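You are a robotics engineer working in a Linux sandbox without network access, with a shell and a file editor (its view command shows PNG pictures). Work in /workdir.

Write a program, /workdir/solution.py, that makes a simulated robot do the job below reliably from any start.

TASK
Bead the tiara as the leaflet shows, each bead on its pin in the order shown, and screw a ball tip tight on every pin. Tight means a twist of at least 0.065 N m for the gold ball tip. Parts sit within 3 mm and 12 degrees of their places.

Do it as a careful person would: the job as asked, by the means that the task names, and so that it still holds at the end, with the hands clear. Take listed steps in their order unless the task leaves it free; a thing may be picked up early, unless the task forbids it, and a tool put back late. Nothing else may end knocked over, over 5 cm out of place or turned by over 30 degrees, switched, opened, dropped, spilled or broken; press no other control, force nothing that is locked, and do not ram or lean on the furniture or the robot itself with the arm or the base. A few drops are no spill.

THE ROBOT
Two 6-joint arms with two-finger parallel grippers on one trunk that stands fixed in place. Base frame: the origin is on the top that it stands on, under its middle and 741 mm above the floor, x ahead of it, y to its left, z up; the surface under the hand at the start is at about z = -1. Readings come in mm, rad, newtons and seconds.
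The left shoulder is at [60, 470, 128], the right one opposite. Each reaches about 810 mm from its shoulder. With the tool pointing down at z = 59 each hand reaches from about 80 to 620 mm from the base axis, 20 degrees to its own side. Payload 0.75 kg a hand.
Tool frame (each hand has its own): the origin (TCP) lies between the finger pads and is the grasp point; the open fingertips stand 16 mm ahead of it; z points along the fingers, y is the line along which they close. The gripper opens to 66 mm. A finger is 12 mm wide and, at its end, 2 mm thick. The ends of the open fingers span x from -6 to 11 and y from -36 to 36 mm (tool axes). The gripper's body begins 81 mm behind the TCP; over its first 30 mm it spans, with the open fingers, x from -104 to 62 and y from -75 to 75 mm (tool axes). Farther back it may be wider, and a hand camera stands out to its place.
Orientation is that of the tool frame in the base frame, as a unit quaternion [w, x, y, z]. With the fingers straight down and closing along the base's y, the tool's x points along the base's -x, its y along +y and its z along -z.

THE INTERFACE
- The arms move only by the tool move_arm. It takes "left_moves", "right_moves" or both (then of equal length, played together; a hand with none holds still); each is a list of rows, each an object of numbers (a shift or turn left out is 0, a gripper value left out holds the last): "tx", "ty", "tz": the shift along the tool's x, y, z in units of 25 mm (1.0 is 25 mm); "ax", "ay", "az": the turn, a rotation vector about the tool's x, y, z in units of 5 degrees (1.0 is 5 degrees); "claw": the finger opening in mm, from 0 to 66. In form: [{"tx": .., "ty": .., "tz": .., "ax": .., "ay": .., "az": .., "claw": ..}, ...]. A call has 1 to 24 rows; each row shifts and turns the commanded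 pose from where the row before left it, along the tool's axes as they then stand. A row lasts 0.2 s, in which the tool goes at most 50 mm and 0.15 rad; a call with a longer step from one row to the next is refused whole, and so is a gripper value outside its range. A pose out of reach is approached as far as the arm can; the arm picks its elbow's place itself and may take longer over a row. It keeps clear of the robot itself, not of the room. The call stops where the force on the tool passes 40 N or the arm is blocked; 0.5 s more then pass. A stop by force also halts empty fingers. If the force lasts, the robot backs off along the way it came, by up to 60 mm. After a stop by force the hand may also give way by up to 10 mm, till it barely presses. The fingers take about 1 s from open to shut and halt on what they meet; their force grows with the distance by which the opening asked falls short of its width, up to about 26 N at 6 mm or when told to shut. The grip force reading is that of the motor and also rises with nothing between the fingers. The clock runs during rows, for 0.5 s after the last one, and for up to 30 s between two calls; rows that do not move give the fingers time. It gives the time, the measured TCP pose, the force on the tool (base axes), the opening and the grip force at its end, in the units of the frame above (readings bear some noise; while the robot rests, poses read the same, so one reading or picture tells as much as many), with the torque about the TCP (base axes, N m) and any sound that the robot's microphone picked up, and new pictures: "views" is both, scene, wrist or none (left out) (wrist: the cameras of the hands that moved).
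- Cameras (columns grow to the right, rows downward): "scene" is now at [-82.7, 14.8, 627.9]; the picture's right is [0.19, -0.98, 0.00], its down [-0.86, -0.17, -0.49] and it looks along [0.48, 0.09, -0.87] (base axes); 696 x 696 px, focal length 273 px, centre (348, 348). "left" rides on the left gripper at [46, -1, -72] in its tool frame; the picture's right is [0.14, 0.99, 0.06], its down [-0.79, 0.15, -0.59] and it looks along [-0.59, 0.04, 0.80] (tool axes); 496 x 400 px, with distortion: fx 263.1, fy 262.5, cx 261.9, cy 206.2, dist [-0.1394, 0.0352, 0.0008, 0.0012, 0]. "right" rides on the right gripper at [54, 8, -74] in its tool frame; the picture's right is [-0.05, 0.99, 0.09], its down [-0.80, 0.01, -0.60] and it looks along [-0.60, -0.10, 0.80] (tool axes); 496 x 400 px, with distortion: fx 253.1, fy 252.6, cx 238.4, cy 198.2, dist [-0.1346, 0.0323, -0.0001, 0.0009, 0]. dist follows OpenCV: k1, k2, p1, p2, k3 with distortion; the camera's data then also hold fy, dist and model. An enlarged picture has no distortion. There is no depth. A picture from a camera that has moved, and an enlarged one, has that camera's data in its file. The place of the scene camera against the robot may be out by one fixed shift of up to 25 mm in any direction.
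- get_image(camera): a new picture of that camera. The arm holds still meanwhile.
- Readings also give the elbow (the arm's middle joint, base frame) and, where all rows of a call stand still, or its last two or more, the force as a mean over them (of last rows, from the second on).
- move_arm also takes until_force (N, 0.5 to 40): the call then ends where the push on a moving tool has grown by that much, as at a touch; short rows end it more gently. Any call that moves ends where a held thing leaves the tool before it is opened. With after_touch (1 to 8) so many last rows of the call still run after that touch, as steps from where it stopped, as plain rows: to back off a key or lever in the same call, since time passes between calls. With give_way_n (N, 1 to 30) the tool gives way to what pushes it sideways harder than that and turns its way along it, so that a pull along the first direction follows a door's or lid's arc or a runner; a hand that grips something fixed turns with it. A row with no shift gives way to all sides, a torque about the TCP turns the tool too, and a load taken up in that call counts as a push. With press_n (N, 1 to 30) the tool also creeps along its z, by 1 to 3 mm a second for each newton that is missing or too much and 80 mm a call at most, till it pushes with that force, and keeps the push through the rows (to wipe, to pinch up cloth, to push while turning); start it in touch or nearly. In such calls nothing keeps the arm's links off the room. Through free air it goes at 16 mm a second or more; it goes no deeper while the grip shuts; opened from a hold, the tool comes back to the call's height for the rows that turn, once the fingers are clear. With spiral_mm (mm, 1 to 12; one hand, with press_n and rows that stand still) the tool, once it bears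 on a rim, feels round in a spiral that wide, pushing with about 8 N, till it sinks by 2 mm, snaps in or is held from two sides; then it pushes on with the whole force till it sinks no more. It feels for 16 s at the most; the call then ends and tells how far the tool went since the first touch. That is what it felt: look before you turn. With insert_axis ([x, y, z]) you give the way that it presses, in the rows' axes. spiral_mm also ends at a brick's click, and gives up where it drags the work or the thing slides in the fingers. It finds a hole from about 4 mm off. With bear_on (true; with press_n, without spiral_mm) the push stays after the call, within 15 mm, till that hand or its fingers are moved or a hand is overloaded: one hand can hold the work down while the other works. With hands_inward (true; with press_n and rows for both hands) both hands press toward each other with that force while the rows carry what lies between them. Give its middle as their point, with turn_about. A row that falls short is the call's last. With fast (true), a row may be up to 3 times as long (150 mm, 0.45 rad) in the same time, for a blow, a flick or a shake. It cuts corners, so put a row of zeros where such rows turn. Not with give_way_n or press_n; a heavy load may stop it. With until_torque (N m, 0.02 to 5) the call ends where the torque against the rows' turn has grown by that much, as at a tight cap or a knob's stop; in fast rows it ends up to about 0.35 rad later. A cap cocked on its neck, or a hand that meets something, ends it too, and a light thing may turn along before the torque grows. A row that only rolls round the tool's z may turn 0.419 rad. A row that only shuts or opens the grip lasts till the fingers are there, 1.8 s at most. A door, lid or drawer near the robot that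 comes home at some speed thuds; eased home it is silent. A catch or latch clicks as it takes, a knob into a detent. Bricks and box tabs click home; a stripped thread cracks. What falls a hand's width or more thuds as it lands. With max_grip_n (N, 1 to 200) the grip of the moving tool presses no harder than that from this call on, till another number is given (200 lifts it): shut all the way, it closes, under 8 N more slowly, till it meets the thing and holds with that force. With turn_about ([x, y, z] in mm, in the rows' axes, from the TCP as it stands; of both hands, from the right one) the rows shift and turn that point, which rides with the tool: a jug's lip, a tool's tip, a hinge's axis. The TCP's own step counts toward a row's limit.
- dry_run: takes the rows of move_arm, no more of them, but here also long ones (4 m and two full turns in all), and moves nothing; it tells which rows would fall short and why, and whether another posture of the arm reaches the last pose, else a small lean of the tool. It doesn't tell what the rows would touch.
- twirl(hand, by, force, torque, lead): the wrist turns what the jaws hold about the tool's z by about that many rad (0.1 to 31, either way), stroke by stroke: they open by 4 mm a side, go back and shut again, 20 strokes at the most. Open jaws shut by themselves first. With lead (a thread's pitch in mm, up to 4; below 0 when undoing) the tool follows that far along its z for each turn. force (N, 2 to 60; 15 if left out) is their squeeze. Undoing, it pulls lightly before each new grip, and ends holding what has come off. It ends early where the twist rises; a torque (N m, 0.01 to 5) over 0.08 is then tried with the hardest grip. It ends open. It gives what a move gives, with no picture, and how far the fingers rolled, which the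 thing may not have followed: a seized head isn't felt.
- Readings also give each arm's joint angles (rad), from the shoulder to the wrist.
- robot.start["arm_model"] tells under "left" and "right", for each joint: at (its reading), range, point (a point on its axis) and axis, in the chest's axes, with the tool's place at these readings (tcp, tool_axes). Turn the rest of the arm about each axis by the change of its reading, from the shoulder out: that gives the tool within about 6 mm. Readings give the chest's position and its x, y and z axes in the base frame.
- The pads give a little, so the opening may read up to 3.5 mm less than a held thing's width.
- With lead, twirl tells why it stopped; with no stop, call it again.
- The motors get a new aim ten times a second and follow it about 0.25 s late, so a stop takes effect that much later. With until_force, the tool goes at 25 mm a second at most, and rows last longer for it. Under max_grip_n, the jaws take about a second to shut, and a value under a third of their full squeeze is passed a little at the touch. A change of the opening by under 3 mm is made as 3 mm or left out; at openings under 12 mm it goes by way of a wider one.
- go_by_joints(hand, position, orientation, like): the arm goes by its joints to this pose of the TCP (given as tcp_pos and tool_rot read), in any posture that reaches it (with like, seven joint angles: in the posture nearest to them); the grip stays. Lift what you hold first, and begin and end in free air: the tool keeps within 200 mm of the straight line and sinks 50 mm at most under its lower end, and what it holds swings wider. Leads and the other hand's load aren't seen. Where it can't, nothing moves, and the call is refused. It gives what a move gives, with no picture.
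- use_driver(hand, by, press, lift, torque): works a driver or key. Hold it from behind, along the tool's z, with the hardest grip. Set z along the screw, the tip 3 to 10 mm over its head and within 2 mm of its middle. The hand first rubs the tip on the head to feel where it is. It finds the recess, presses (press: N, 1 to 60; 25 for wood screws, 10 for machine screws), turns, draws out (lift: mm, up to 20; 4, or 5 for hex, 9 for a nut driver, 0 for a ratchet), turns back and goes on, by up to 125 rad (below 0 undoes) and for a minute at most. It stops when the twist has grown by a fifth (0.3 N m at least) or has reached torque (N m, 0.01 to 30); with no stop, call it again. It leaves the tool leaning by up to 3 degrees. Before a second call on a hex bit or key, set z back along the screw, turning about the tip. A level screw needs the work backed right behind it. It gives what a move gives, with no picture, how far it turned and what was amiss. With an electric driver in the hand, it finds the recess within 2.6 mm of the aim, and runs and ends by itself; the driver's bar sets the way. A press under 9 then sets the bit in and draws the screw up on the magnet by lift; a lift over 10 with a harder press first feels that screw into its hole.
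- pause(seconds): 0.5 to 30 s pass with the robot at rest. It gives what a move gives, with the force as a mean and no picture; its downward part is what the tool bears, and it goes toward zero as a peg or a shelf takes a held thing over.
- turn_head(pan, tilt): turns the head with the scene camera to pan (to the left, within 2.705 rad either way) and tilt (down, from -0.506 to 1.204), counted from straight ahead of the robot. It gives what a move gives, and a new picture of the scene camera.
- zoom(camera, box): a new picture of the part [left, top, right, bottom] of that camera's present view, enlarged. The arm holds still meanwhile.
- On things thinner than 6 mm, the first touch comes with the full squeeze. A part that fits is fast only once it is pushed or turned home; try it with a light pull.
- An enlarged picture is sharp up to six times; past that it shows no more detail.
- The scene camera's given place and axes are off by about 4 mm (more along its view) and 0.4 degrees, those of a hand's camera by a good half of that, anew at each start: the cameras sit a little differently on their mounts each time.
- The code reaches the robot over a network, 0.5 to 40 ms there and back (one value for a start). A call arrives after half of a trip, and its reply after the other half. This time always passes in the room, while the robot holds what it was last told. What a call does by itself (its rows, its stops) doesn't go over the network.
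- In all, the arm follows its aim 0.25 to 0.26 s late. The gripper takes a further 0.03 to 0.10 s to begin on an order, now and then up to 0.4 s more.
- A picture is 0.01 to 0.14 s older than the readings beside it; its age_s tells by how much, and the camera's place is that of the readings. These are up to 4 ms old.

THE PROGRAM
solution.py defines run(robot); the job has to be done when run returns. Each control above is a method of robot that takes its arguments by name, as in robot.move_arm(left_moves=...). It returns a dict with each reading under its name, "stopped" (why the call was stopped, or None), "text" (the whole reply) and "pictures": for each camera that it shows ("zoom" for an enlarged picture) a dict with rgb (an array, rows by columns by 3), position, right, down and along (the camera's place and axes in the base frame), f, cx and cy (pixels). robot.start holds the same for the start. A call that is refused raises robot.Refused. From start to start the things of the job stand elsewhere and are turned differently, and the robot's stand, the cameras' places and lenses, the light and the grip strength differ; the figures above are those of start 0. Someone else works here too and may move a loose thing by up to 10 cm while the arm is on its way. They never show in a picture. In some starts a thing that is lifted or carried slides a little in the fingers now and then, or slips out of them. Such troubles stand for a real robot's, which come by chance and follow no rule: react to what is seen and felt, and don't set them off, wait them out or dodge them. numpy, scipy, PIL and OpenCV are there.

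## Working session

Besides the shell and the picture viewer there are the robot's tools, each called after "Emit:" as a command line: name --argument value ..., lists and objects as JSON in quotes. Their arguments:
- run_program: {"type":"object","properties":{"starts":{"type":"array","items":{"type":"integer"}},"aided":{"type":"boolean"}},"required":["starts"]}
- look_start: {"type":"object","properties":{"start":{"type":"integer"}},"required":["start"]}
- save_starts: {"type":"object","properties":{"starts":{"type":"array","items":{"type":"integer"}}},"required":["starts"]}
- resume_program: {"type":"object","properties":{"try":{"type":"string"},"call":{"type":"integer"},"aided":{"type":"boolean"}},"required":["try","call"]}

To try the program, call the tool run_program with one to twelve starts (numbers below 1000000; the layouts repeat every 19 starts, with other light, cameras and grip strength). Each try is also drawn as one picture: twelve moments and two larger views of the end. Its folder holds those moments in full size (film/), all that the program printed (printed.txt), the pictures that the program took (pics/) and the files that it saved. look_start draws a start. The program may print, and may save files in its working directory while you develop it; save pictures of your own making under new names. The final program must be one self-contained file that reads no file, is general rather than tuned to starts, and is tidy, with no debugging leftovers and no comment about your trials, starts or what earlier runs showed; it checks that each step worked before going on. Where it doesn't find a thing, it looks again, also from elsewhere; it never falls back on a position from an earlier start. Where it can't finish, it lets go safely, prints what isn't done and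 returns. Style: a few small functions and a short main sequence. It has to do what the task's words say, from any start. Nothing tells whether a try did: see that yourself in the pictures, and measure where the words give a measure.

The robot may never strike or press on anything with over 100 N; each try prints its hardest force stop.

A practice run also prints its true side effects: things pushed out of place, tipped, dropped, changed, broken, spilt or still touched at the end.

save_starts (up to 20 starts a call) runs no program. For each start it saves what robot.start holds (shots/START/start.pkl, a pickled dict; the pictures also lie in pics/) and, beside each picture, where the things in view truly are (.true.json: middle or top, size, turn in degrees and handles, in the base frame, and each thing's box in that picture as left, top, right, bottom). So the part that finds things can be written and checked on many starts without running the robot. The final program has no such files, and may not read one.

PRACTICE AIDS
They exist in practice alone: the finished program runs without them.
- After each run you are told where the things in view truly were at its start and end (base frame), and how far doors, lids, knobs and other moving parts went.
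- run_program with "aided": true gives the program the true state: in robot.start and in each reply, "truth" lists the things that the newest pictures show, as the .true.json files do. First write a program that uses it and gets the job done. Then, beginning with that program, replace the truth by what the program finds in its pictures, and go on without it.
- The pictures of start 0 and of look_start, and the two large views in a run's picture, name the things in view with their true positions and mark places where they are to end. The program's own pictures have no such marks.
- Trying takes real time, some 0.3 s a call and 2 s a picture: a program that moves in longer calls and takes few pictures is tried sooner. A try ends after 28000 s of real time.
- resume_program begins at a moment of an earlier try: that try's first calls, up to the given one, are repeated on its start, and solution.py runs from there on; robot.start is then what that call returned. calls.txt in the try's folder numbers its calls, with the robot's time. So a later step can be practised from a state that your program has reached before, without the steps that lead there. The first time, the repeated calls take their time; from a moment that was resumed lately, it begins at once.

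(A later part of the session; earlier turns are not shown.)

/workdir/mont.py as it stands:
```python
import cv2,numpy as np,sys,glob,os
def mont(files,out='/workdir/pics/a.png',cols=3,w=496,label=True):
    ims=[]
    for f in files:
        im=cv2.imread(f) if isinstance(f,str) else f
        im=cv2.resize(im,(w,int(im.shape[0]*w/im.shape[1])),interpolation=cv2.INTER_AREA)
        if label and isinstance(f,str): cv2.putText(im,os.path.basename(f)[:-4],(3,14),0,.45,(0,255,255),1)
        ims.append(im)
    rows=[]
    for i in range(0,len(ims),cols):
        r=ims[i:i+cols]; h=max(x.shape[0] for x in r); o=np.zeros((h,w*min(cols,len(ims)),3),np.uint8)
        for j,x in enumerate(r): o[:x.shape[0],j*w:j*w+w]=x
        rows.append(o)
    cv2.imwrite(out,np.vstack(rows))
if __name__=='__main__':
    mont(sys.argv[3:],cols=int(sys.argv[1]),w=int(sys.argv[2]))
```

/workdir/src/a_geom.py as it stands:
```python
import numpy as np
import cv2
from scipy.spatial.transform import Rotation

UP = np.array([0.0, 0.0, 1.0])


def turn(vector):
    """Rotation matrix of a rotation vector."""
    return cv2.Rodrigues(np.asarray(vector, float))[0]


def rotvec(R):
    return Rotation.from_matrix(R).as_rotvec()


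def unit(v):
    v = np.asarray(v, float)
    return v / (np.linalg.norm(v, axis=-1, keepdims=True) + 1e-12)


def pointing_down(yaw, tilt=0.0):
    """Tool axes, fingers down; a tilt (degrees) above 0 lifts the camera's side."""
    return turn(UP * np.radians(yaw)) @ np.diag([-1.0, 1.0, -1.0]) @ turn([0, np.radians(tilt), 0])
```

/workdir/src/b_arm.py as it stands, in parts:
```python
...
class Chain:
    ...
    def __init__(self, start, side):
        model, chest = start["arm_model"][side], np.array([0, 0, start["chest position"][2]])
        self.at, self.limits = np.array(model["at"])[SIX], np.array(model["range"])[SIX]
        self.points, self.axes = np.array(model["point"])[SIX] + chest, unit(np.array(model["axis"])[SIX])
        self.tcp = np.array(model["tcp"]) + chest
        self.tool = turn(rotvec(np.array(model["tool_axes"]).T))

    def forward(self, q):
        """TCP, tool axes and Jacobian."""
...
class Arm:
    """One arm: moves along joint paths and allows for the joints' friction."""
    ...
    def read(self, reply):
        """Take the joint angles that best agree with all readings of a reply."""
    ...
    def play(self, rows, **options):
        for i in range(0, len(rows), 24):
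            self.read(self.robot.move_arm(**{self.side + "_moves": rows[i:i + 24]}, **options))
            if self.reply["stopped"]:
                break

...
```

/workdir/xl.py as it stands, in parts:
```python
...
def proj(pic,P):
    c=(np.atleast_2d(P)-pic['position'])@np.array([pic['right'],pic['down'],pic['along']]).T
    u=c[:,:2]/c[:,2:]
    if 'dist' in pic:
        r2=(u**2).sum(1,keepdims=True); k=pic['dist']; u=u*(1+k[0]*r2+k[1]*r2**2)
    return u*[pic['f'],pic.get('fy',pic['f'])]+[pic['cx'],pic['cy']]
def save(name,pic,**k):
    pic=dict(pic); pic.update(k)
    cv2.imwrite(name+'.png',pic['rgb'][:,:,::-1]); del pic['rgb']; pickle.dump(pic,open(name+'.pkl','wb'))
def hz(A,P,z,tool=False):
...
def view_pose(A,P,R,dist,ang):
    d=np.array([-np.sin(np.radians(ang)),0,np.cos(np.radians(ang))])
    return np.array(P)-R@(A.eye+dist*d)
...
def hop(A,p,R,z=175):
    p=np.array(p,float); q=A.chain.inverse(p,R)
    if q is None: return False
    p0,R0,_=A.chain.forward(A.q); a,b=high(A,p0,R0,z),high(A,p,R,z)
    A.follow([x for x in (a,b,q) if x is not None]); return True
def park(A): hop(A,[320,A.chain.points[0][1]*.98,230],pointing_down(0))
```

View /workdir/pics/a.png

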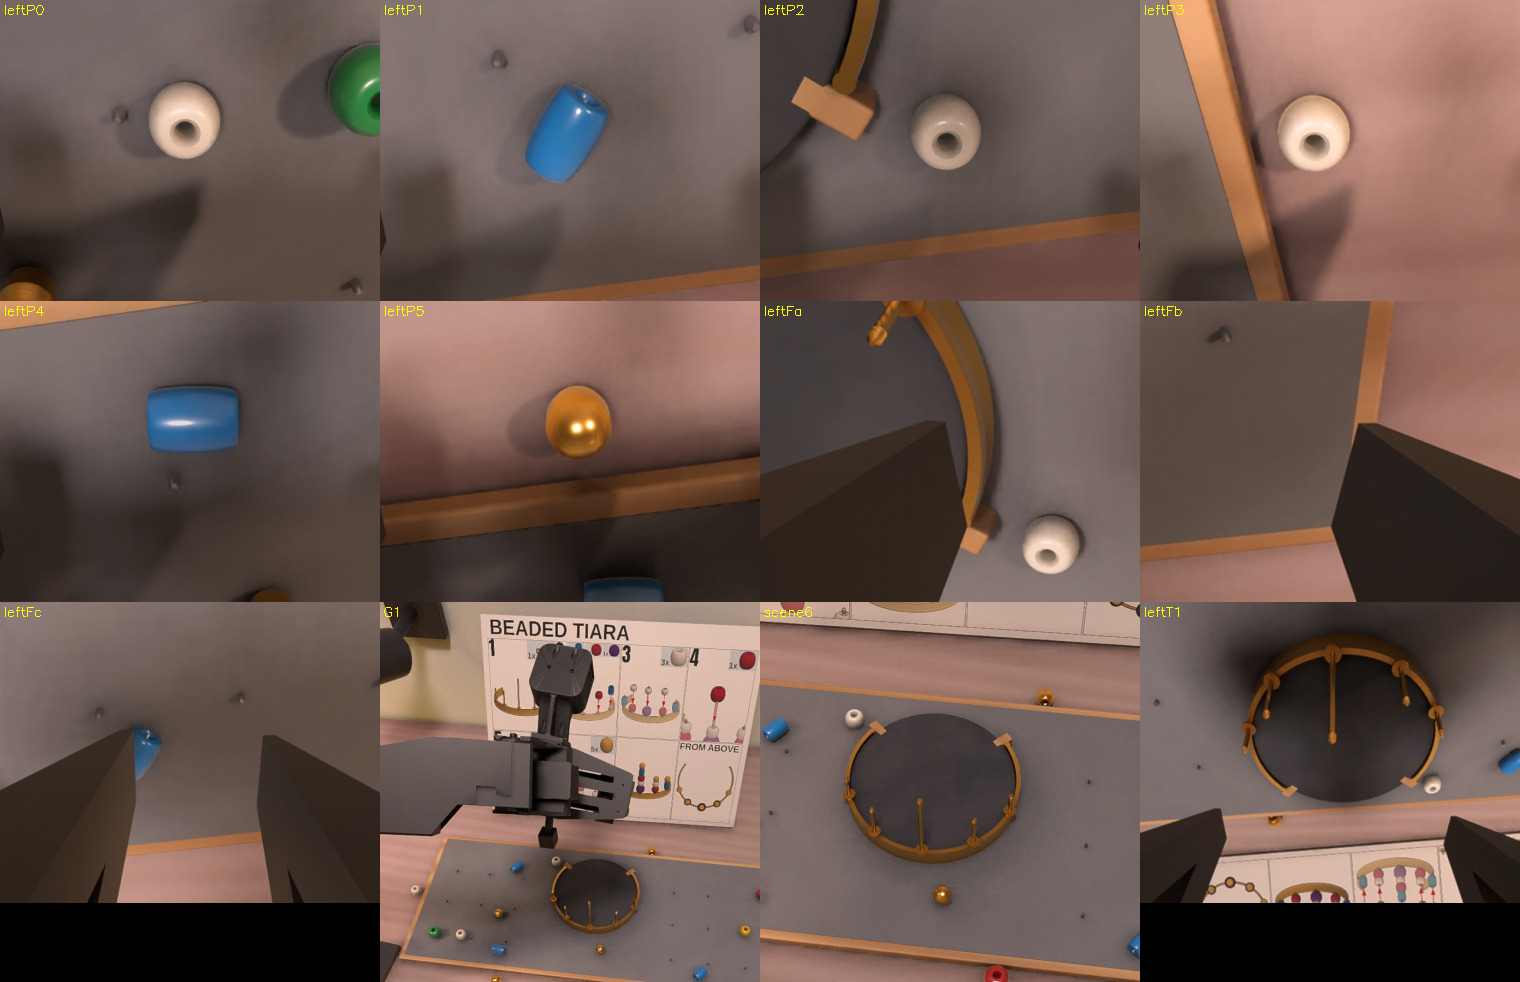

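```bash
cd /workdir; python3 -c "
import cv2,numpy as np
from mont import mont
d='runs/008_start1/'
r=lambda n,x,y,s:cv2.resize(cv2.imread(d+n+'.png')[y-s:y+s,x-s:x+s],(500,500),interpolation=cv2.INTER_CUBIC)
mont([r('leftP5',258,158,65),r('leftP0',242,158,65),r('leftP4',252,155,75),r('leftFa',165,50,50),r('scene6',295,400,70),cv2.resize(cv2.imread('runs/002_start13/leaf1.png')[295:385,150:240],(500,500),interpolation=cv2.INTER_CUBIC)],cols=3,w=460)
"
```

```text
(no output)
```

View /workdir/pics/a.png

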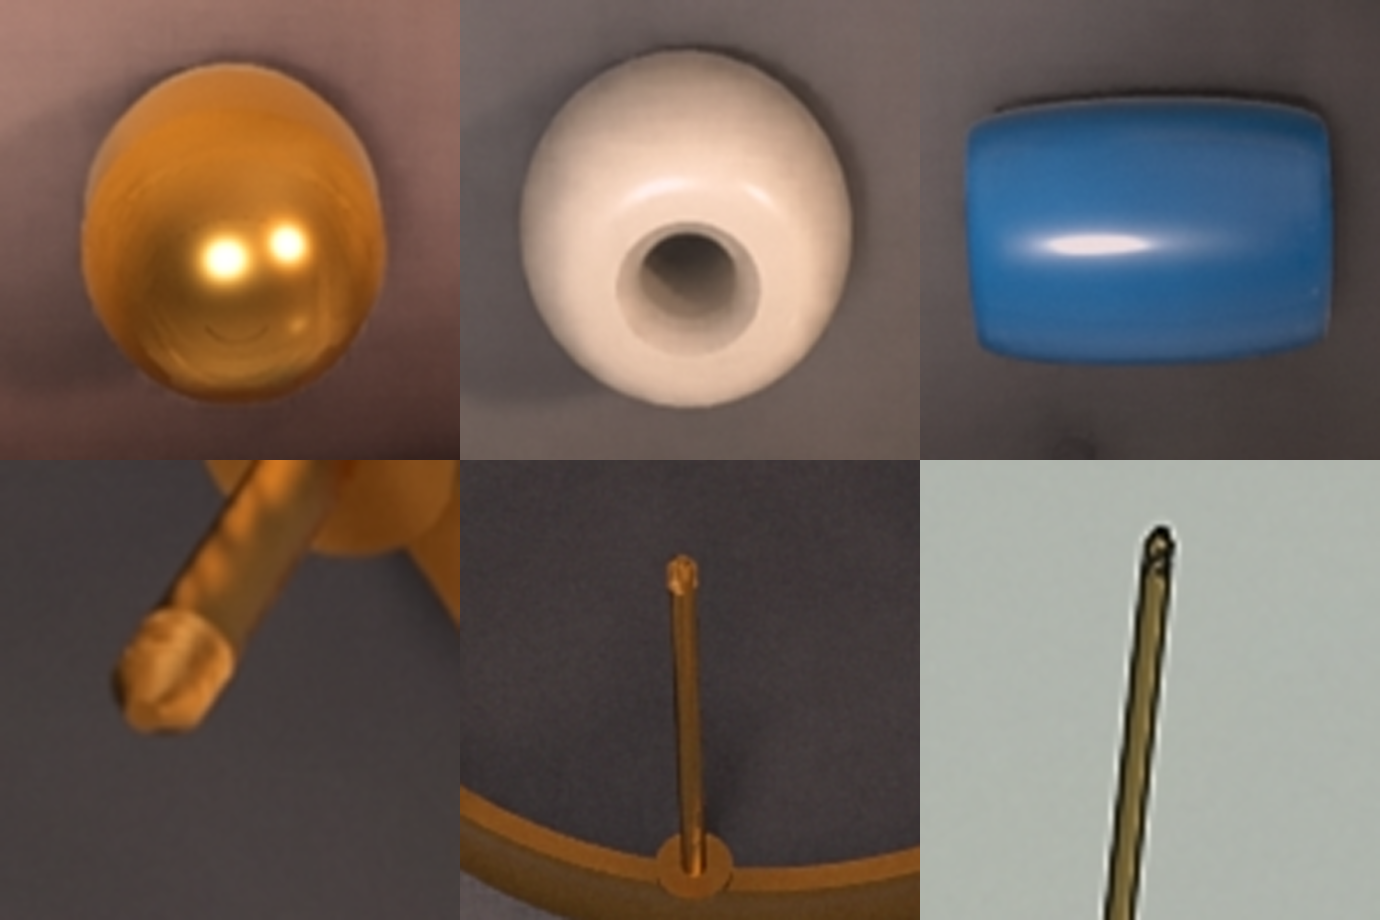

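```bash
cd /workdir; awk '/^---/{s=$2} / (83|84|106|110|111|180) \[|white.* 90 \[/{print s,$0}' truths.txt | cut -c1-70; cat > e7.py <<'E'
def run(robot):
    T=robot.start['truth']; pickle.dump(robot.start,open('start.pkl','wb'))
    arms=[Arm(robot,s) for s in('left','right')]
    for A in arms: park(A)
    n=0; seen=set()
    for A in arms:
        sg=1 if A.side=='left' else -1
        for t in T:
            P=np.array(t['centre'],float)
            if 'tiara' in t['name'] or P[1]*sg<0 or P[0]>400 or np.hypot(*P[:2])<150: continue
            lying=t['tilt'] not in(0,180)
            if lying and 'blue' not in t['name']: views=[(0,20),(60,20),(-60,20),(0,-15)]
            elif t['name'] not in seen and abs(P[1])>150: views=[(0,-25 if not lying else 20)]
            else: continue
            for yaw,tilt in views:
                R=pointing_down(yaw,tilt); p=P-R@[0,0,62]
                if hop(A,p,R): save(f'P{n}',hz(A,P,6),truth=t); n+=1; seen.add(t['name'])
        park(A)
E
cat src/a_geom.py src/b_arm.py xl.py e7.py > solution.py
```

```text
1    gold ball tip [190.0, -215.0, -3.0] [13.0, 13.0, 15.0] -40.0 83 [
1    gold ball tip [426.0, 33.0, -2.0] [13.0, 13.0, 15.0] 114.0 106 [-
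2    gold ball tip [341.0, -107.0, 6.0] [14.0, 14.0, 15.0] 97.0 83 [-4
3    large purple bead [109.0, -334.0, 10.0] [23.0, 23.0, 20.0] 14.0 1
5    white bead [170.0, 36.0, 1.0] [16.0, 16.0, 14.0] -155.0 180 [-6.0
6    large purple bead [163.0, 71.0, 4.0] [22.0, 22.0, 20.0] -83.0 111
11    red bead [110.0, 123.0, 5.0] [18.0, 18.0, 16.0] 111.0 110 [-9.0,
12    gold ball tip [129.0, -74.0, -1.0] [13.0, 13.0, 14.0] -114.0 84 
13    gold ball tip [45.0, 289.0, -1.0] [14.0, 14.0, 15.0] -103.0 84 [
13    gold ball tip [336.0, 366.0, -1.0] [14.0, 14.0, 15.0] -90.0 84 [
14    gold ball tip [427.0, 168.0, -3.0] [15.0, 15.0, 16.0] 86.0 84 [-
15    white bead [173.0, -118.0, -2.0] [16.0, 16.0, 13.0] 65.0 90 [-12
18    gold ball tip [58.0, 88.0, -1.0] [13.0, 13.0, 15.0] 88.0 83 [-11
```

Emit:
run_program --starts '[1,3,7]' --aided true

```text
start 1: the program ran to its end; ended at 45 s after 21 calls; force stops 0; side effects: none; picture: runs/009_start1/film.png
truly, at the start (base frame, mm): large purple bead middle [165.0, -76.0, 0.0], turned 35.0 degrees; white bead middle [201.0, 278.0, 8.0], turned 62.0 degrees; red bead middle [339.0, -224.0, -1.0], turned 33.0 degrees; long blue bead middle [336.0, 237.0, 8.0], turned 61.0 degrees; red bead middle [174.0, 24.0, -1.0], turned 167.0 degrees; white bead middle [361.0, 179.0, 8.0], turned 135.0 degrees; red bead middle [373.0, -147.0, 9.0], turned 104.0 degrees; white bead middle [264.0, 381.0, -3.0], turned -177.0 degrees; long blue bead middle [191.0, 216.0, 8.0], turned -5.0 degrees; long blue bead middle [220.0, -70.0, 8.0], turned -90.0 degrees; gold ball tip middle [190.0, -215.0, -3.0], turned -40.0 degrees; gold ball tip middle [148.0, 207.0, -2.0], turned 13.0 degrees; gold ball tip middle [426.0,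 33.0, -2.0], turned 114.0 degrees; yellow bead middle [302.0, -126.0, 8.0], turned -84.0 degrees; tiara band middle [300.0, 101.0, 45.0], turned -84.0 degrees; tiara bead board middle [292.0, 100.0, 2.0], turned -84.0 degrees
truly, at the end (base frame, mm): large purple bead middle [165.0, -76.0, 0.0], turned 35.0 degrees; white bead middle [201.0, 278.0, 8.0], turned 62.0 degrees; red bead middle [339.0, -224.0, -1.0], turned 33.0 degrees; long blue bead middle [336.0, 237.0, 8.0], turned 61.0 degrees; red bead middle [174.0, 24.0, -1.0], turned 167.0 degrees; white bead middle [361.0, 179.0, 8.0], turned 135.0 degrees; red bead middle [373.0, -147.0, 9.0], turned 104.0 degrees; white bead middle [264.0, 381.0, -3.0], turned -177.0 degrees; long blue bead middle [191.0, 216.0, 8.0], turned -5.0 degrees; long blue bead middle [220.0, -70.0, 8.0], turned -90.0 degrees; gold ball tip middle [190.0, -215.0, -3.0], turned -40.0 degrees; gold ball tip middle [148.0, 207.0, -2.0], turned 13.0 degrees; gold ball tip middle [426.0, 33.0, -2.0], turned 114.0 degrees; green bead middle [195.0, 316.0, 9.0], turned -84.0 degrees; yellow bead middle [302.0, -126.0, 8.0], turned -84.0 degrees; tiara band middle [300.0, 101.0, 45.0], turned -84.0 degrees

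start 3: the program ran to its end; ended at 33 s after 16 calls; force stops 0; side effects: none; picture: runs/009_start3/film.png
truly, at the start (base frame, mm): large purple bead middle [109.0, -334.0, 10.0], turned 14.0 degrees; white bead middle [317.0, -268.0, 18.0], turned 68.0 degrees; red bead middle [260.0, 246.0, 20.0], turned 150.0 degrees; long blue bead middle [78.0, 129.0, 7.0], turned -127.0 degrees; red bead middle [69.0, -159.0, 8.0], turned -1.0 degrees; white bead middle [345.0, -127.0, 18.0], turned 99.0 degrees; red bead middle [291.0, 238.0, 20.0], turned -155.0 degrees; white bead middle [242.0, -245.0, 18.0], turned -111.0 degrees; long blue bead middle [128.0, -164.0, 18.0], turned 131.0 degrees; long blue bead middle [199.0, 257.0, 18.0], turned 11.0 degrees; gold ball tip middle [189.0, 82.0, 19.0], turned 53.0 degrees; gold ball tip middle [102.0, -221.0, 19.0], turned 138.0 degrees; gold ball tip middle [338.0, 203.0, 19.0], turned 50.0 degrees; gold ball tip middle [73.0, -269.0, 8.0], turned -80.0 degrees; gold ball tip middle [246.0, 202.0, 19.0], turned 164.0 degrees; tiara band middle [247.0, -22.0, 59.0], turned -93.0 degrees
truly, at the end (base frame, mm): large purple bead middle [109.0, -334.0, 10.0], turned 14.0 degrees; white bead middle [317.0, -268.0, 18.0], turned 68.0 degrees; red bead middle [260.0, 246.0, 20.0], turned 150.0 degrees; long blue bead middle [78.0, 129.0, 7.0], turned -127.0 degrees; red bead middle [69.0, -159.0, 8.0], turned -1.0 degrees; white bead middle [345.0, -127.0, 18.0], turned 99.0 degrees; red bead middle [291.0, 238.0, 20.0], turned -155.0 degrees; white bead middle [242.0, -245.0, 18.0], turned -111.0 degrees; long blue bead middle [128.0, -164.0, 18.0], turned 131.0 degrees; long blue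 bead middle [199.0, 257.0, 18.0], turned 11.0 degrees; gold ball tip middle [189.0, 82.0, 19.0], turned 53.0 degrees; gold ball tip middle [102.0, -221.0, 19.0], turned 138.0 degrees; gold ball tip middle [338.0, 203.0, 19.0], turned 50.0 degrees; gold ball tip middle [73.0, -269.0, 8.0], turned -80.0 degrees; gold ball tip middle [246.0, 202.0, 19.0], turned 164.0 degrees; yellow bead middle [208.0, -267.0, 18.0], turned -93.0 degrees

start 7: the program ran to its end; ended at 29 s after 14 calls; force stops 0; side effects: none; picture: runs/009_start7/film.png
truly, at the start (base frame, mm): large purple bead middle [182.0, 174.0, 10.0], turned -50.0 degrees; white bead middle [304.0, 219.0, 7.0], turned 25.0 degrees; red bead middle [86.0, 156.0, -2.0], turned 174.0 degrees; long blue bead middle [123.0, -19.0, 7.0], turned -68.0 degrees; red bead middle [305.0, -222.0, 8.0], turned 36.0 degrees; white bead middle [16.0, 97.0, -3.0], turned 42.0 degrees; red bead middle [81.0, -124.0, -2.0], turned -100.0 degrees; white bead middle [321.0, 272.0, 7.0], turned 10.0 degrees; long blue bead middle [335.0, 134.0, -3.0], turned 68.0 degrees; long blue bead middle [285.0, 245.0, 7.0], turned -31.0 degrees; gold ball tip middle [322.0, -90.0, 8.0], turned -22.0 degrees; gold ball tip middle [169.0, -262.0, -2.0], turned -89.0 degrees; gold ball tip middle [181.0, -74.0, 8.0], turned 30.0 degrees; gold ball tip middle [254.0, -243.0, -2.0], turned 115.0 degrees; gold ball tip middle [288.0, 178.0, 8.0], turned 75.0 degrees; tiara leaflet middle [465.0, 18.0, 123.0], turned -86.0 degrees
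truly, at the end (base frame, mm): large purple bead middle [182.0, 174.0, 10.0], turned -50.0 degrees; white bead middle [304.0, 219.0, 7.0], turned 25.0 degrees; red bead middle [86.0, 156.0, -2.0], turned 174.0 degrees; long blue bead middle [123.0, -19.0, 7.0], turned -68.0 degrees; red bead middle [305.0, -222.0, 8.0], turned 36.0 degrees; white bead middle [16.0, 97.0, -3.0], turned 42.0 degrees; red bead middle [81.0, -124.0, -2.0], turned -100.0 degrees; white bead middle [321.0, 272.0, 7.0], turned 10.0 degrees; long blue bead middle [335.0, 134.0, -3.0], turned 68.0 degrees; long blue bead middle [285.0, 245.0, 7.0], turned -31.0 degrees; gold ball tip middle [322.0, -90.0, 8.0], turned -22.0 degrees; gold ball tip middle [169.0, -262.0, -2.0], turned -89.0 degrees; gold ball tip middle [181.0, -74.0, 8.0], turned 30.0 degrees; gold ball tip middle [254.0, -243.0, -2.0], turned 115.0 degrees; gold ball tip middle [288.0, 178.0, 8.0], turned 75.0 degrees; green bead middle [140.0, 251.0, 8.0], turned -89.0 degrees
```

```bash
cd /workdir; python3 mont.py 6 260 $(ls runs/009*/P*.png | sort -V)
```

```text
(no output)
```

View /workdir/pics/a.png

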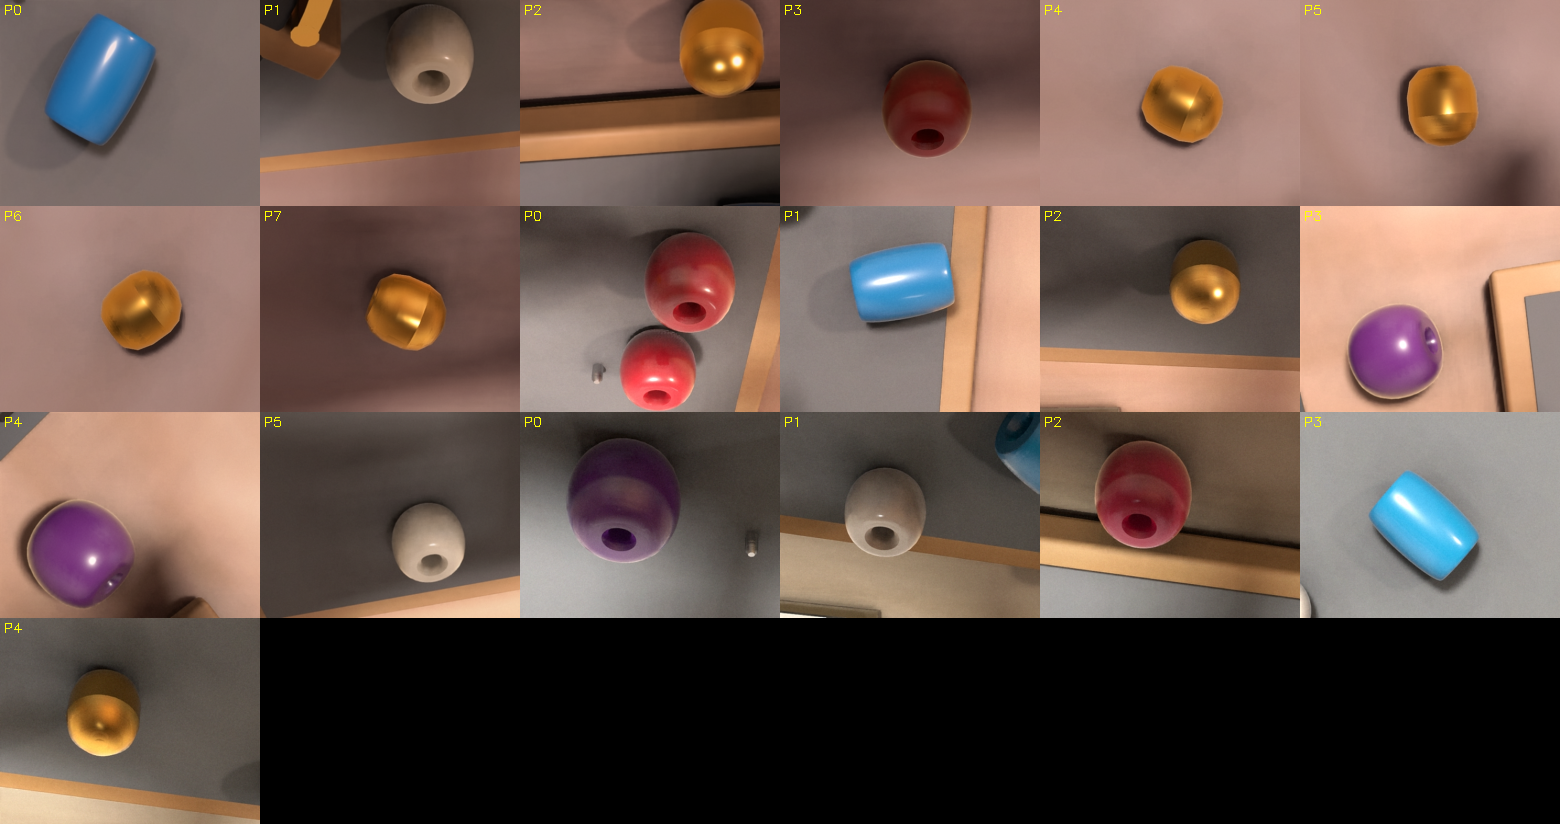

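```bash
cd /workdir; python3 -c "
import cv2,numpy as np
from mont import mont
d='runs/009_start1/'
r=lambda n,x,y,s=100:cv2.resize(cv2.imread(d+n+'.png')[max(0,y-s):max(0,y-s)+2*s,x-s:x+s],(500,500),interpolation=cv2.INTER_CUBIC)
mont([r('P4',272,198),r('P5',272,198),r('P6',272,198),r('P7',278,200)],cols=4,w=390)
"
```

```text
(no output)
```

View /workdir/pics/a.png

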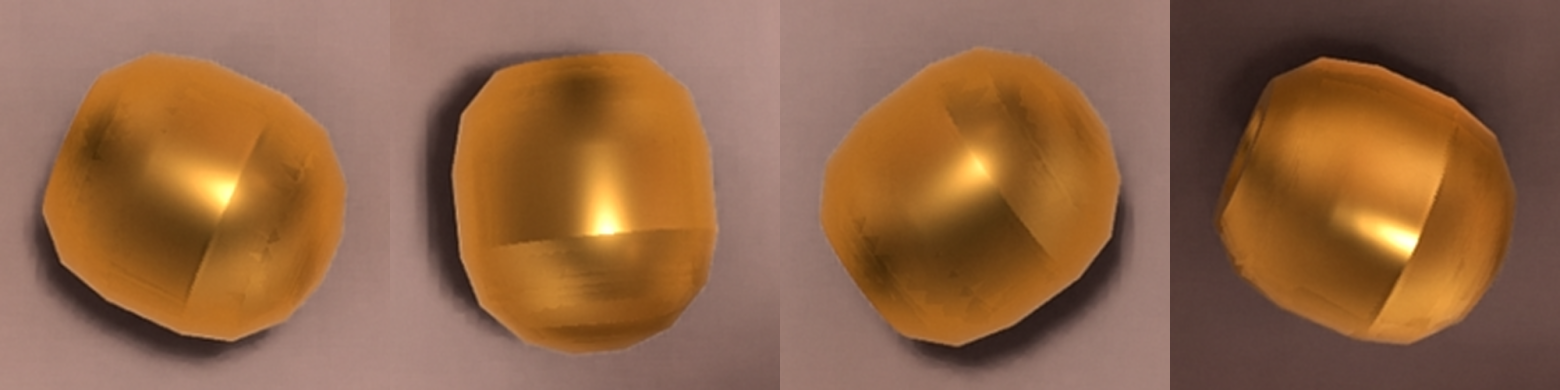

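```bash
cd /workdir; cat > e8.py <<'E'
def run(robot):
    pickle.dump(robot.start,open('start.pkl','wb'))
    L,Rr=[Arm(robot,s) for s in('left','right')]
    for A in (L,Rr): park(A)
    p=np.array([230,150,190.])
    R=pointing_down(90,-65); print(hop(Rr,view_pose(Rr,p+[0,0,25],R,300,25),R,z=100))
    for i,(yaw,w) in enumerate([(0,66),(-90,66),(-90,14)]):
        hop(L,p,pointing_down(yaw)); L.play([{'claw':w}]); Rr.read(L.reply)
        save(f'G{i}',hz(Rr,p+[0,0,70],1.6),lq=L.q)
        save(f'H{i}',hz(Rr,p+[0,0,25],4),lq=L.q)
    park(Rr)
    hop(L,[230,420,200],pointing_down(-90,0))
    for w in (66,30,14,0):
        L.play([{'claw':w}]); save(f'F{w}',hz(L,[0,0,0],1.3,True))
    L.play([{'claw':66}])
E
cat src/a_geom.py src/b_arm.py xl.py e8.py > solution.py
```

```text
(no output)
```

Emit:
run_program --starts '[8]'

```text
start 8: the program ran to its end; ended at 37 s after 26 calls; force stops 0; side effects: none; picture: runs/010_start8/film.png
truly, at the start (base frame, mm): large purple bead middle [404.0, 148.0, 18.0], turned -79.0 degrees; white bead middle [265.0, 270.0, 15.0], turned -173.0 degrees; red bead middle [386.0, 266.0, 17.0], turned -151.0 degrees; long blue bead middle [230.0, -3.0, 16.0], turned -139.0 degrees; red bead middle [363.0, 166.0, 17.0], turned 159.0 degrees; white bead middle [186.0, 286.0, 15.0], turned 15.0 degrees; red bead middle [212.0, -169.0, 17.0], turned 157.0 degrees; white bead middle [389.0, -220.0, 15.0], turned -42.0 degrees; long blue bead middle [203.0, 80.0, 16.0], turned 135.0 degrees; long blue bead middle [156.0, -104.0, 4.0], turned 8.0 degrees; gold ball tip middle [236.0, -105.0, 16.0], turned -169.0 degrees; gold ball tip middle [410.0, -189.0, 16.0], turned -135.0 degrees; gold ball tip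 middle [186.0, -36.0, 16.0], turned 90.0 degrees; gold ball tip middle [403.0, 92.0, 16.0], turned -174.0 degrees; gold ball tip middle [366.0, 221.0, 16.0], turned -49.0 degrees; tiara band middle [305.0, 33.0, 54.0], turned -90.0 degrees
truly, at the end (base frame, mm): large purple bead middle [404.0, 148.0, 18.0], turned -79.0 degrees; white bead middle [265.0, 270.0, 15.0], turned -173.0 degrees; red bead middle [386.0, 266.0, 17.0], turned -151.0 degrees; long blue bead middle [230.0, -3.0, 16.0], turned -139.0 degrees; red bead middle [363.0, 166.0, 17.0], turned 159.0 degrees; white bead middle [186.0, 286.0, 15.0], turned 15.0 degrees; red bead middle [212.0, -169.0, 17.0], turned 157.0 degrees; white bead middle [389.0, -220.0, 15.0], turned -42.0 degrees; long blue bead middle [203.0, 80.0, 16.0], turned 135.0 degrees; long blue bead middle [156.0, -104.0, 4.0], turned 8.0 degrees; gold ball tip middle [236.0, -105.0, 16.0], turned -169.0 degrees; gold ball tip middle [410.0, -189.0, 16.0], turned -135.0 degrees; gold ball tip middle [186.0, -36.0, 16.0], turned 90.0 degrees; gold ball tip middle [403.0, 92.0, 16.0], turned -174.0 degrees; gold ball tip middle [366.0, 221.0, 16.0], turned -49.0 degrees; green bead middle [224.0, 267.0, 17.0], turned -90.0 degrees
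True
```

```bash
cd /workdir; cat > dev.py <<'E'
import glob,os,sys,pickle,time
for f in sorted(glob.glob('/workdir/src/*.py')): exec(compile(open(f).read(),f,'exec'))
exec(open('/workdir/xl.py').read())
from mont import mont
def load(n):
    p=pickle.load(open(n+'.pkl','rb')); p['rgb']=cv2.imread(n+'.png')[:,:,::-1].copy(); return p
class FakeRobot:
    def __init__(s,path): s.start=pickle.load(open(path,'rb'))
E
python3 - <<'E'
from dev import *
d='runs/010_start8/'; rb=FakeRobot(d+'start.pkl'); L=Arm(rb,'left'); ims=[]
for n in ['G0','G1','G2','H0','H1','H2']:
    pic=load(d+n); p,R,_=L.chain.forward(pic['lq']); im=cv2.resize(pic['rgb'][:,:,::-1],None,fx=1,fy=1)
    im=(255*(im/255.)**.6).astype(np.uint8)
    ax=0 if n[1]=='0' else 1; st=20 if n[0]=='G' else 10
    for a in range(-120,121,st):
        for z in range(-160,21,st):
            P=np.zeros(3); P[ax]=a; P[2]=z
            if n[1]=='0': P[1]=-33 if n[0]=='H' else 0
            u=proj(pic,p+R@P)[0]; cv2.circle(im,tuple(int(round(x)) for x in u),2 if a==0 and z==0 else 1,(0,0,255) if a==0 or z==0 else (0,255,0),-1)
    ims.append(im[::-1,::-1].copy())
mont(ims,cols=3,w=520)
E
```

```text
(no output)
```

View /workdir/pics/a.png

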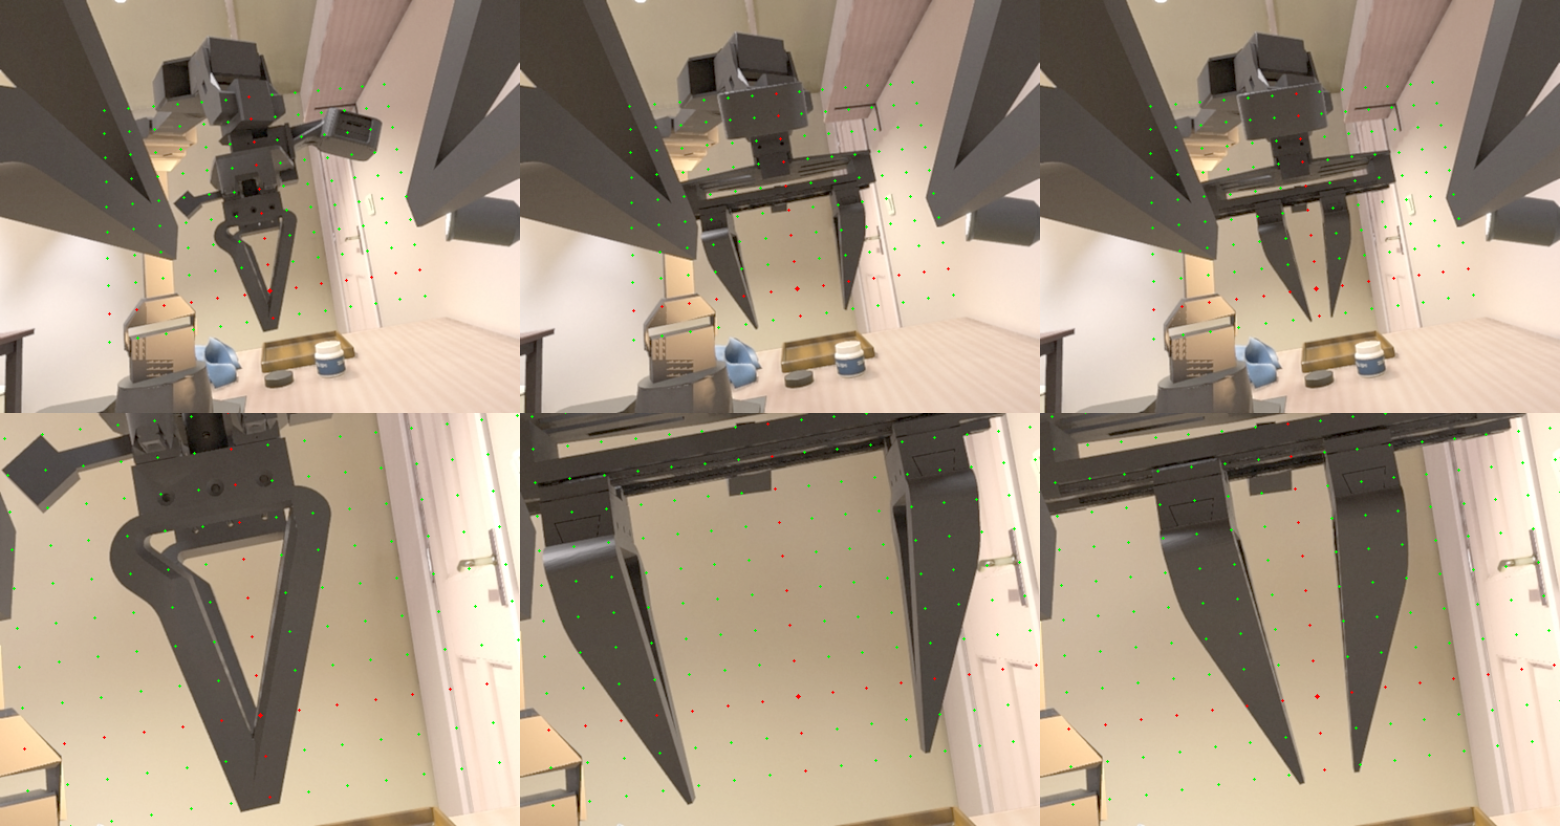

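```bash
cd /workdir; cat > src/c_view.py <<'E'


class View:
    """A picture without distortion, and the place and axes of its camera."""

    def __init__(self, picture, origin=None, axes=None):
        self.rgb, self.f = picture["rgb"], picture["f"]
        self.centre = np.array([picture["cx"], picture["cy"]]) - 0.5
        self.origin = np.array(picture["position"]) if origin is None else origin
        self.axes = np.array([picture[k] for k in ("right", "down", "along")]).T if axes is None else axes
        self.log = cv2.GaussianBlur(np.log(self.rgb.astype(np.float32) + 15), (0, 0), 0.8)
        self.hidden = np.zeros(self.rgb.shape[:2], np.uint8)

    def project(self, points):
        c = (points - self.origin) @ self.axes
        return c[..., :2] / np.maximum(c[..., 2:], 1.0) * self.f + self.centre

    def ray(self, pixel):
        return unit(self.axes @ np.r_[(np.asarray(pixel) - self.centre) / self.f, 1.0])

    def px_per_mm(self, point):
        return self.f / max((point - self.origin) @ self.axes[:, 2], 1.0)

    def sample(self, image, pixels):
        flat = pixels.astype(np.float32).reshape(len(pixels), -1, 2)
        out = cv2.remap(image, flat[..., 0], flat[..., 1], cv2.INTER_LINEAR, borderMode=cv2.BORDER_REPLICATE)
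        return out.reshape(pixels.shape[:-1] + image.shape[2:])

    def shows(self, pixels, margin=2):
        return ((pixels > margin) & (pixels < np.array(self.rgb.shape[1::-1]) - 1 - margin)).all(-1)

    def cover(self, mask, points):
        """Paint a convex solid into a mask."""
        hull = cv2.convexHull(np.clip(self.project(points), -9000, 9000).astype(np.float32))
        cv2.fillConvexPoly(mask, np.round(hull * 8).astype(np.int32), 255, shift=3)

    def outline(self, solids, spacing=4.0):
        """Points on the free silhouette of convex solids, with their outward normals in the picture."""
        mask, points, normals = self.hidden.copy(), [], []
        for solid in solids:
            self.cover(mask, solid)
            pixels = self.project(solid)
            ring = cv2.convexHull(pixels.astype(np.float32), returnPoints=False)[:, 0]
            ring = np.r_[ring, ring[0]]
            sides = np.diff(pixels[ring], axis=0)
            run = np.r_[0, np.cumsum(np.linalg.norm(sides, axis=1))]
            at = (np.arange(n := int(np.clip(run[-1] / spacing, 12, 160))) + 0.5) * run[-1] / n
            points.append(np.array([np.interp(at, run, solid[ring, k]) for k in range(3)]).T)
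            normals.append(unit(sides[np.searchsorted(run, at) - 1][:, ::-1] * [1, -1]))
        points, normals = np.vstack(points), np.vstack(normals)
        pixels = self.project(points)
        free = self.shows(pixels) & (self.sample(mask, pixels + 2.5 * normals) == 0)
        return points[free], normals[free]

    def edges(self, pixels, normals, reach, tint):
        """For each outline point the offset of the best edge along its normal, and that edge's strength."""
        steps = np.arange(-np.ceil(reach) - 2, np.ceil(reach) + 2.5, 0.5)
        colours = self.sample(self.log, pixels[:, None] + normals[:, None] * steps[:, None])
        jump, steps = colours[:, :-4] - colours[:, 4:], steps[2:-2]
        strength = np.linalg.norm(jump, axis=2)
        if tint is not None:
            strength = np.maximum(0.5 * strength + jump @ np.asarray(tint, np.float32), 0)
        peak = (strength[:, 1:-1] >= strength[:, :-2]) & (strength[:, 1:-1] >= strength[:, 2:])
        liking = np.sqrt(strength[:, 1:-1]) * peak * np.exp(-0.5 * (steps[1:-1] / reach) ** 2)
        best, each = liking.argmax(1) + 1, np.arange(len(pixels))
        a, b, c = (strength[each, best + k] for k in (-1, 0, 1))
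        return steps[best] + 0.25 * np.clip((a - c) / (a - 2 * b + c - 1e-6), -1, 1), b * (liking.max(1) > 0)


class Pose:
    """Place and axes of a rigid thing."""

    def __init__(self, p, R):
        self.p, self.R = np.array(p, float), R

    def __call__(self, points):
        return np.asarray(points, float) @ self.R.T + self.p

    def __mul__(self, other):
        return Pose(self(other.p), self.R @ other.R)

    def inverse(self):
        return Pose(-self.R.T @ self.p, self.R.T)

    def moved(self, shift, twist=(0, 0, 0)):
        return Pose(self.p + shift, turn(twist) @ self.R)


def fit(view, outline, pose, tint, reaches, doubt):
    """Move a pose till its outline lies on the picture's edges; also tells the share that does.

    outline(pose) gives points and normals, reaches the search widths in px, and
    doubt how far (mm, rad) the pose may be out.
    """
    total, stiffness, share = np.zeros(6), np.diag(np.repeat(1 / np.square(doubt), 3)), 0.0
    for reach in reaches:
        points, normals = outline(pose)
        if len(points) < 10:
            return pose, 0.0
        miss, strength = view.edges(view.project(points), normals, reach, tint)
        c = (points - view.origin) @ view.axes
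        slope = np.c_[normals, -(normals * c[:, :2]).sum(1) / c[:, 2]] * (view.f / c[:, 2:]) @ view.axes.T
        J, step = np.c_[slope, np.cross(points - pose.p, slope)], np.zeros(6)
        trust = strength ** 2 / (strength ** 2 + 0.06 ** 2)
        for width in (reach, reach / 2, reach / 3):
            weight = trust / (1 + ((miss - J @ step) / width) ** 2) ** 2 / (2 + reach) ** 2
            step = np.linalg.solve(J.T @ (J * weight[:, None]) + stiffness, J.T @ (weight * miss) - stiffness @ total)
        pose, total = pose.moved(step[:3], step[3:]), total + step
        share = np.mean(trust * np.exp(-0.5 * ((miss - J @ step) / 0.8) ** 2))
    return pose, share


def align(view, outline, pose, tint, reach):
    """Shift a pose across the line of sight, by up to reach mm, to where its outline matches best."""
    points, normals = outline(pose)
    if len(points) < 10:
        return pose
    scale, thin = view.px_per_mm(pose.p), slice(None, None, len(points) // 200 + 1)
    pixels, normals = view.project(points[thin]), normals[thin].astype(np.float32)
    stride = max(1.0, reach * scale / 30)
    smooth = cv2.GaussianBlur(view.log, (0, 0), 0.7 * stride)
    span = np.arange(-reach * scale, reach * scale + 1, stride)
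    shifts = np.stack(np.meshgrid(span, span), -1).reshape(-1, 2)
    at, across = pixels[:, None] + shifts, normals[:, None] * stride
    jump = view.sample(smooth, at - across) - view.sample(smooth, at + across)
    strength = 0.5 * np.linalg.norm(jump, axis=2) + jump @ np.asarray(tint, np.float32)
    best = shifts[np.tanh(strength / 0.2).sum(0).argmax()]
    return pose.moved(view.axes[:, :2] @ best / scale)


def lathe(profile, sides=32):
    """Corners of a solid of revolution about z from its (radius, height) pairs."""
    a = np.arange(sides) * 2 * np.pi / sides
    return np.vstack([np.c_[r * np.cos(a), r * np.sin(a), np.full(sides, z)] for r, z in profile])


def standing(axis):
    """Axes whose z is the given direction."""
    z = unit(axis)
    x = unit(np.cross([0, 1, 0] if abs(z[1]) < 0.8 else [1, 0, 0], z))
    return np.array([x, np.cross(z, x), z]).T
E
cat >> dev.py <<'E'
def draw(view,pts,nrm=None,tint=None,reach=3,k=2,crop=None,gamma=1):
    im=cv2.resize(view.rgb[:,:,::-1],None,fx=k,fy=k,interpolation=cv2.INTER_CUBIC)
    im=(255*(im/255.)**gamma).astype(np.uint8)
    u=view.project(pts)
    col=[(0,255,0)]*len(u)
    if nrm is not None and len(u):
        m,s=view.edges(u,nrm,reach,tint); col=[(0,255,0) if abs(a)<1 and b>.05 else (255,0,255) for a,b in zip(m,s)]
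    for p,c in zip(u,col): cv2.circle(im,tuple(int(round(x*16)) for x in (p+.5)*k-.5),16,c,-1,cv2.LINE_AA,4)
    if crop is not None and len(u):
        c=((u.max(0)+u.min(0))/2*k); h=(u.max(0)-u.min(0)).max()*k*crop/2
        im=cv2.getRectSubPix(im,(int(2*h),int(2*h)),(float(c[0]),float(c[1])))
    return im
from scipy.optimize import least_squares
def sdist(view,solid,px):
    h=cv2.convexHull(view.project(solid).astype(np.float32),returnPoints=False)[:,0]; P=view.project(solid)[h]
    s=np.roll(P,-1,0)-P; ok=np.linalg.norm(s,axis=1)>1e-3; n=unit(s[ok][:,::-1]*[1,-1])
    return ((px[:,None]-P[ok][None])*n[None]).sum(2).max(1)
E
cat > cal_tiara.py <<'E'
from dev import *
# params
names='R t H rc hc rp h0 h1 h2 a1 a2 end cone rt'.split()
x0=dict(R=65,t=3.5,H=17,rc=5,hc=18,rp=1.7,h0=91.5,h1=53,h2=43,a1=35,a2=70,end=125,cone=3,rt=.5)
def solids(m):
    out=[]
    for a,h in((0,m['h0']),(m['a1'],m['h1']),(-m['a1'],m['h1']),(m['a2'],m['h2']),(-m['a2'],m['h2'])):
        c=np.array([-np.cos(np.radians(a)),np.sin(np.radians(a)),0])*m['R']
        out+=[lathe([(m['rc'],m['hc']),(m['rc'],m['hc']-1)],24)+c, lathe([(m['rp'],m['hc']),(m['rp'],h-m['cone']),(m['rt'],h)],16)+c]
    A=np.radians(np.linspace(-m['end'],m['end'],41))
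    for a,b in zip(A,A[1:]):
        out.append(np.array([[-np.cos(t)*r,np.sin(t)*r,m['H']] for t in(a,b) for r in(m['R']-m['t']/2,m['R']+m['t']/2)]))
    return out
GOLD=(.4,.2,-.6)
if __name__=='__main__':
    d='runs/008_start1/'; ims=[]
    s=.961
    for n in ['scene6','leftT0','leftT1','leftT2','leftT3','leftT4','leftT5','rightT4']:
        v=View(load(d+n)); S=[x*s for x in solids(x0)]
        ol=lambda P:v.outline([P(x) for x in S])
        P=Pose([309,102,1.5],turn(UP*np.radians(6)))
        P=align(v,ol,P,GOLD,25); P,sh=fit(v,ol,P,GOLD,[8,8,6,4,4,3,2],(20,.1))
        print(n,P.p,np.degrees(rotvec(P.R)),sh); ims.append(draw(v,*ol(P),GOLD,crop=1.1))
    mont(ims,cols=4,w=400)
E
python3 cal_tiara.py
```

```text
scene6 [299.76 113.78  23.2 ] [-0.28  0.87  6.06] 0.6145312770560545
leftT0 [296.11  98.73  10.23] [-1.51  0.24  7.42] 0.7132206829084955
leftT1 [294.55 107.42  -6.23] [-0.59 -0.64  7.79] 0.39950495288136634
leftT2 [305.43  94.34   9.13] [-2.27  0.19  6.57] 0.4292512327452101
leftT3 [298.3   99.45   7.26] [-2.59  3.56  8.04] 0.527138715793853
leftT4 [305.86 104.47   3.31] [-2.36  2.15  8.49] 0.5763234875648628
leftT5 [295.91  95.02   6.06] [-0.78  4.01  6.92] 0.5117020890795079
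rightT4 [311.3   97.76   3.81] [-1.06  0.31  3.27] 0.7030365217708274
```

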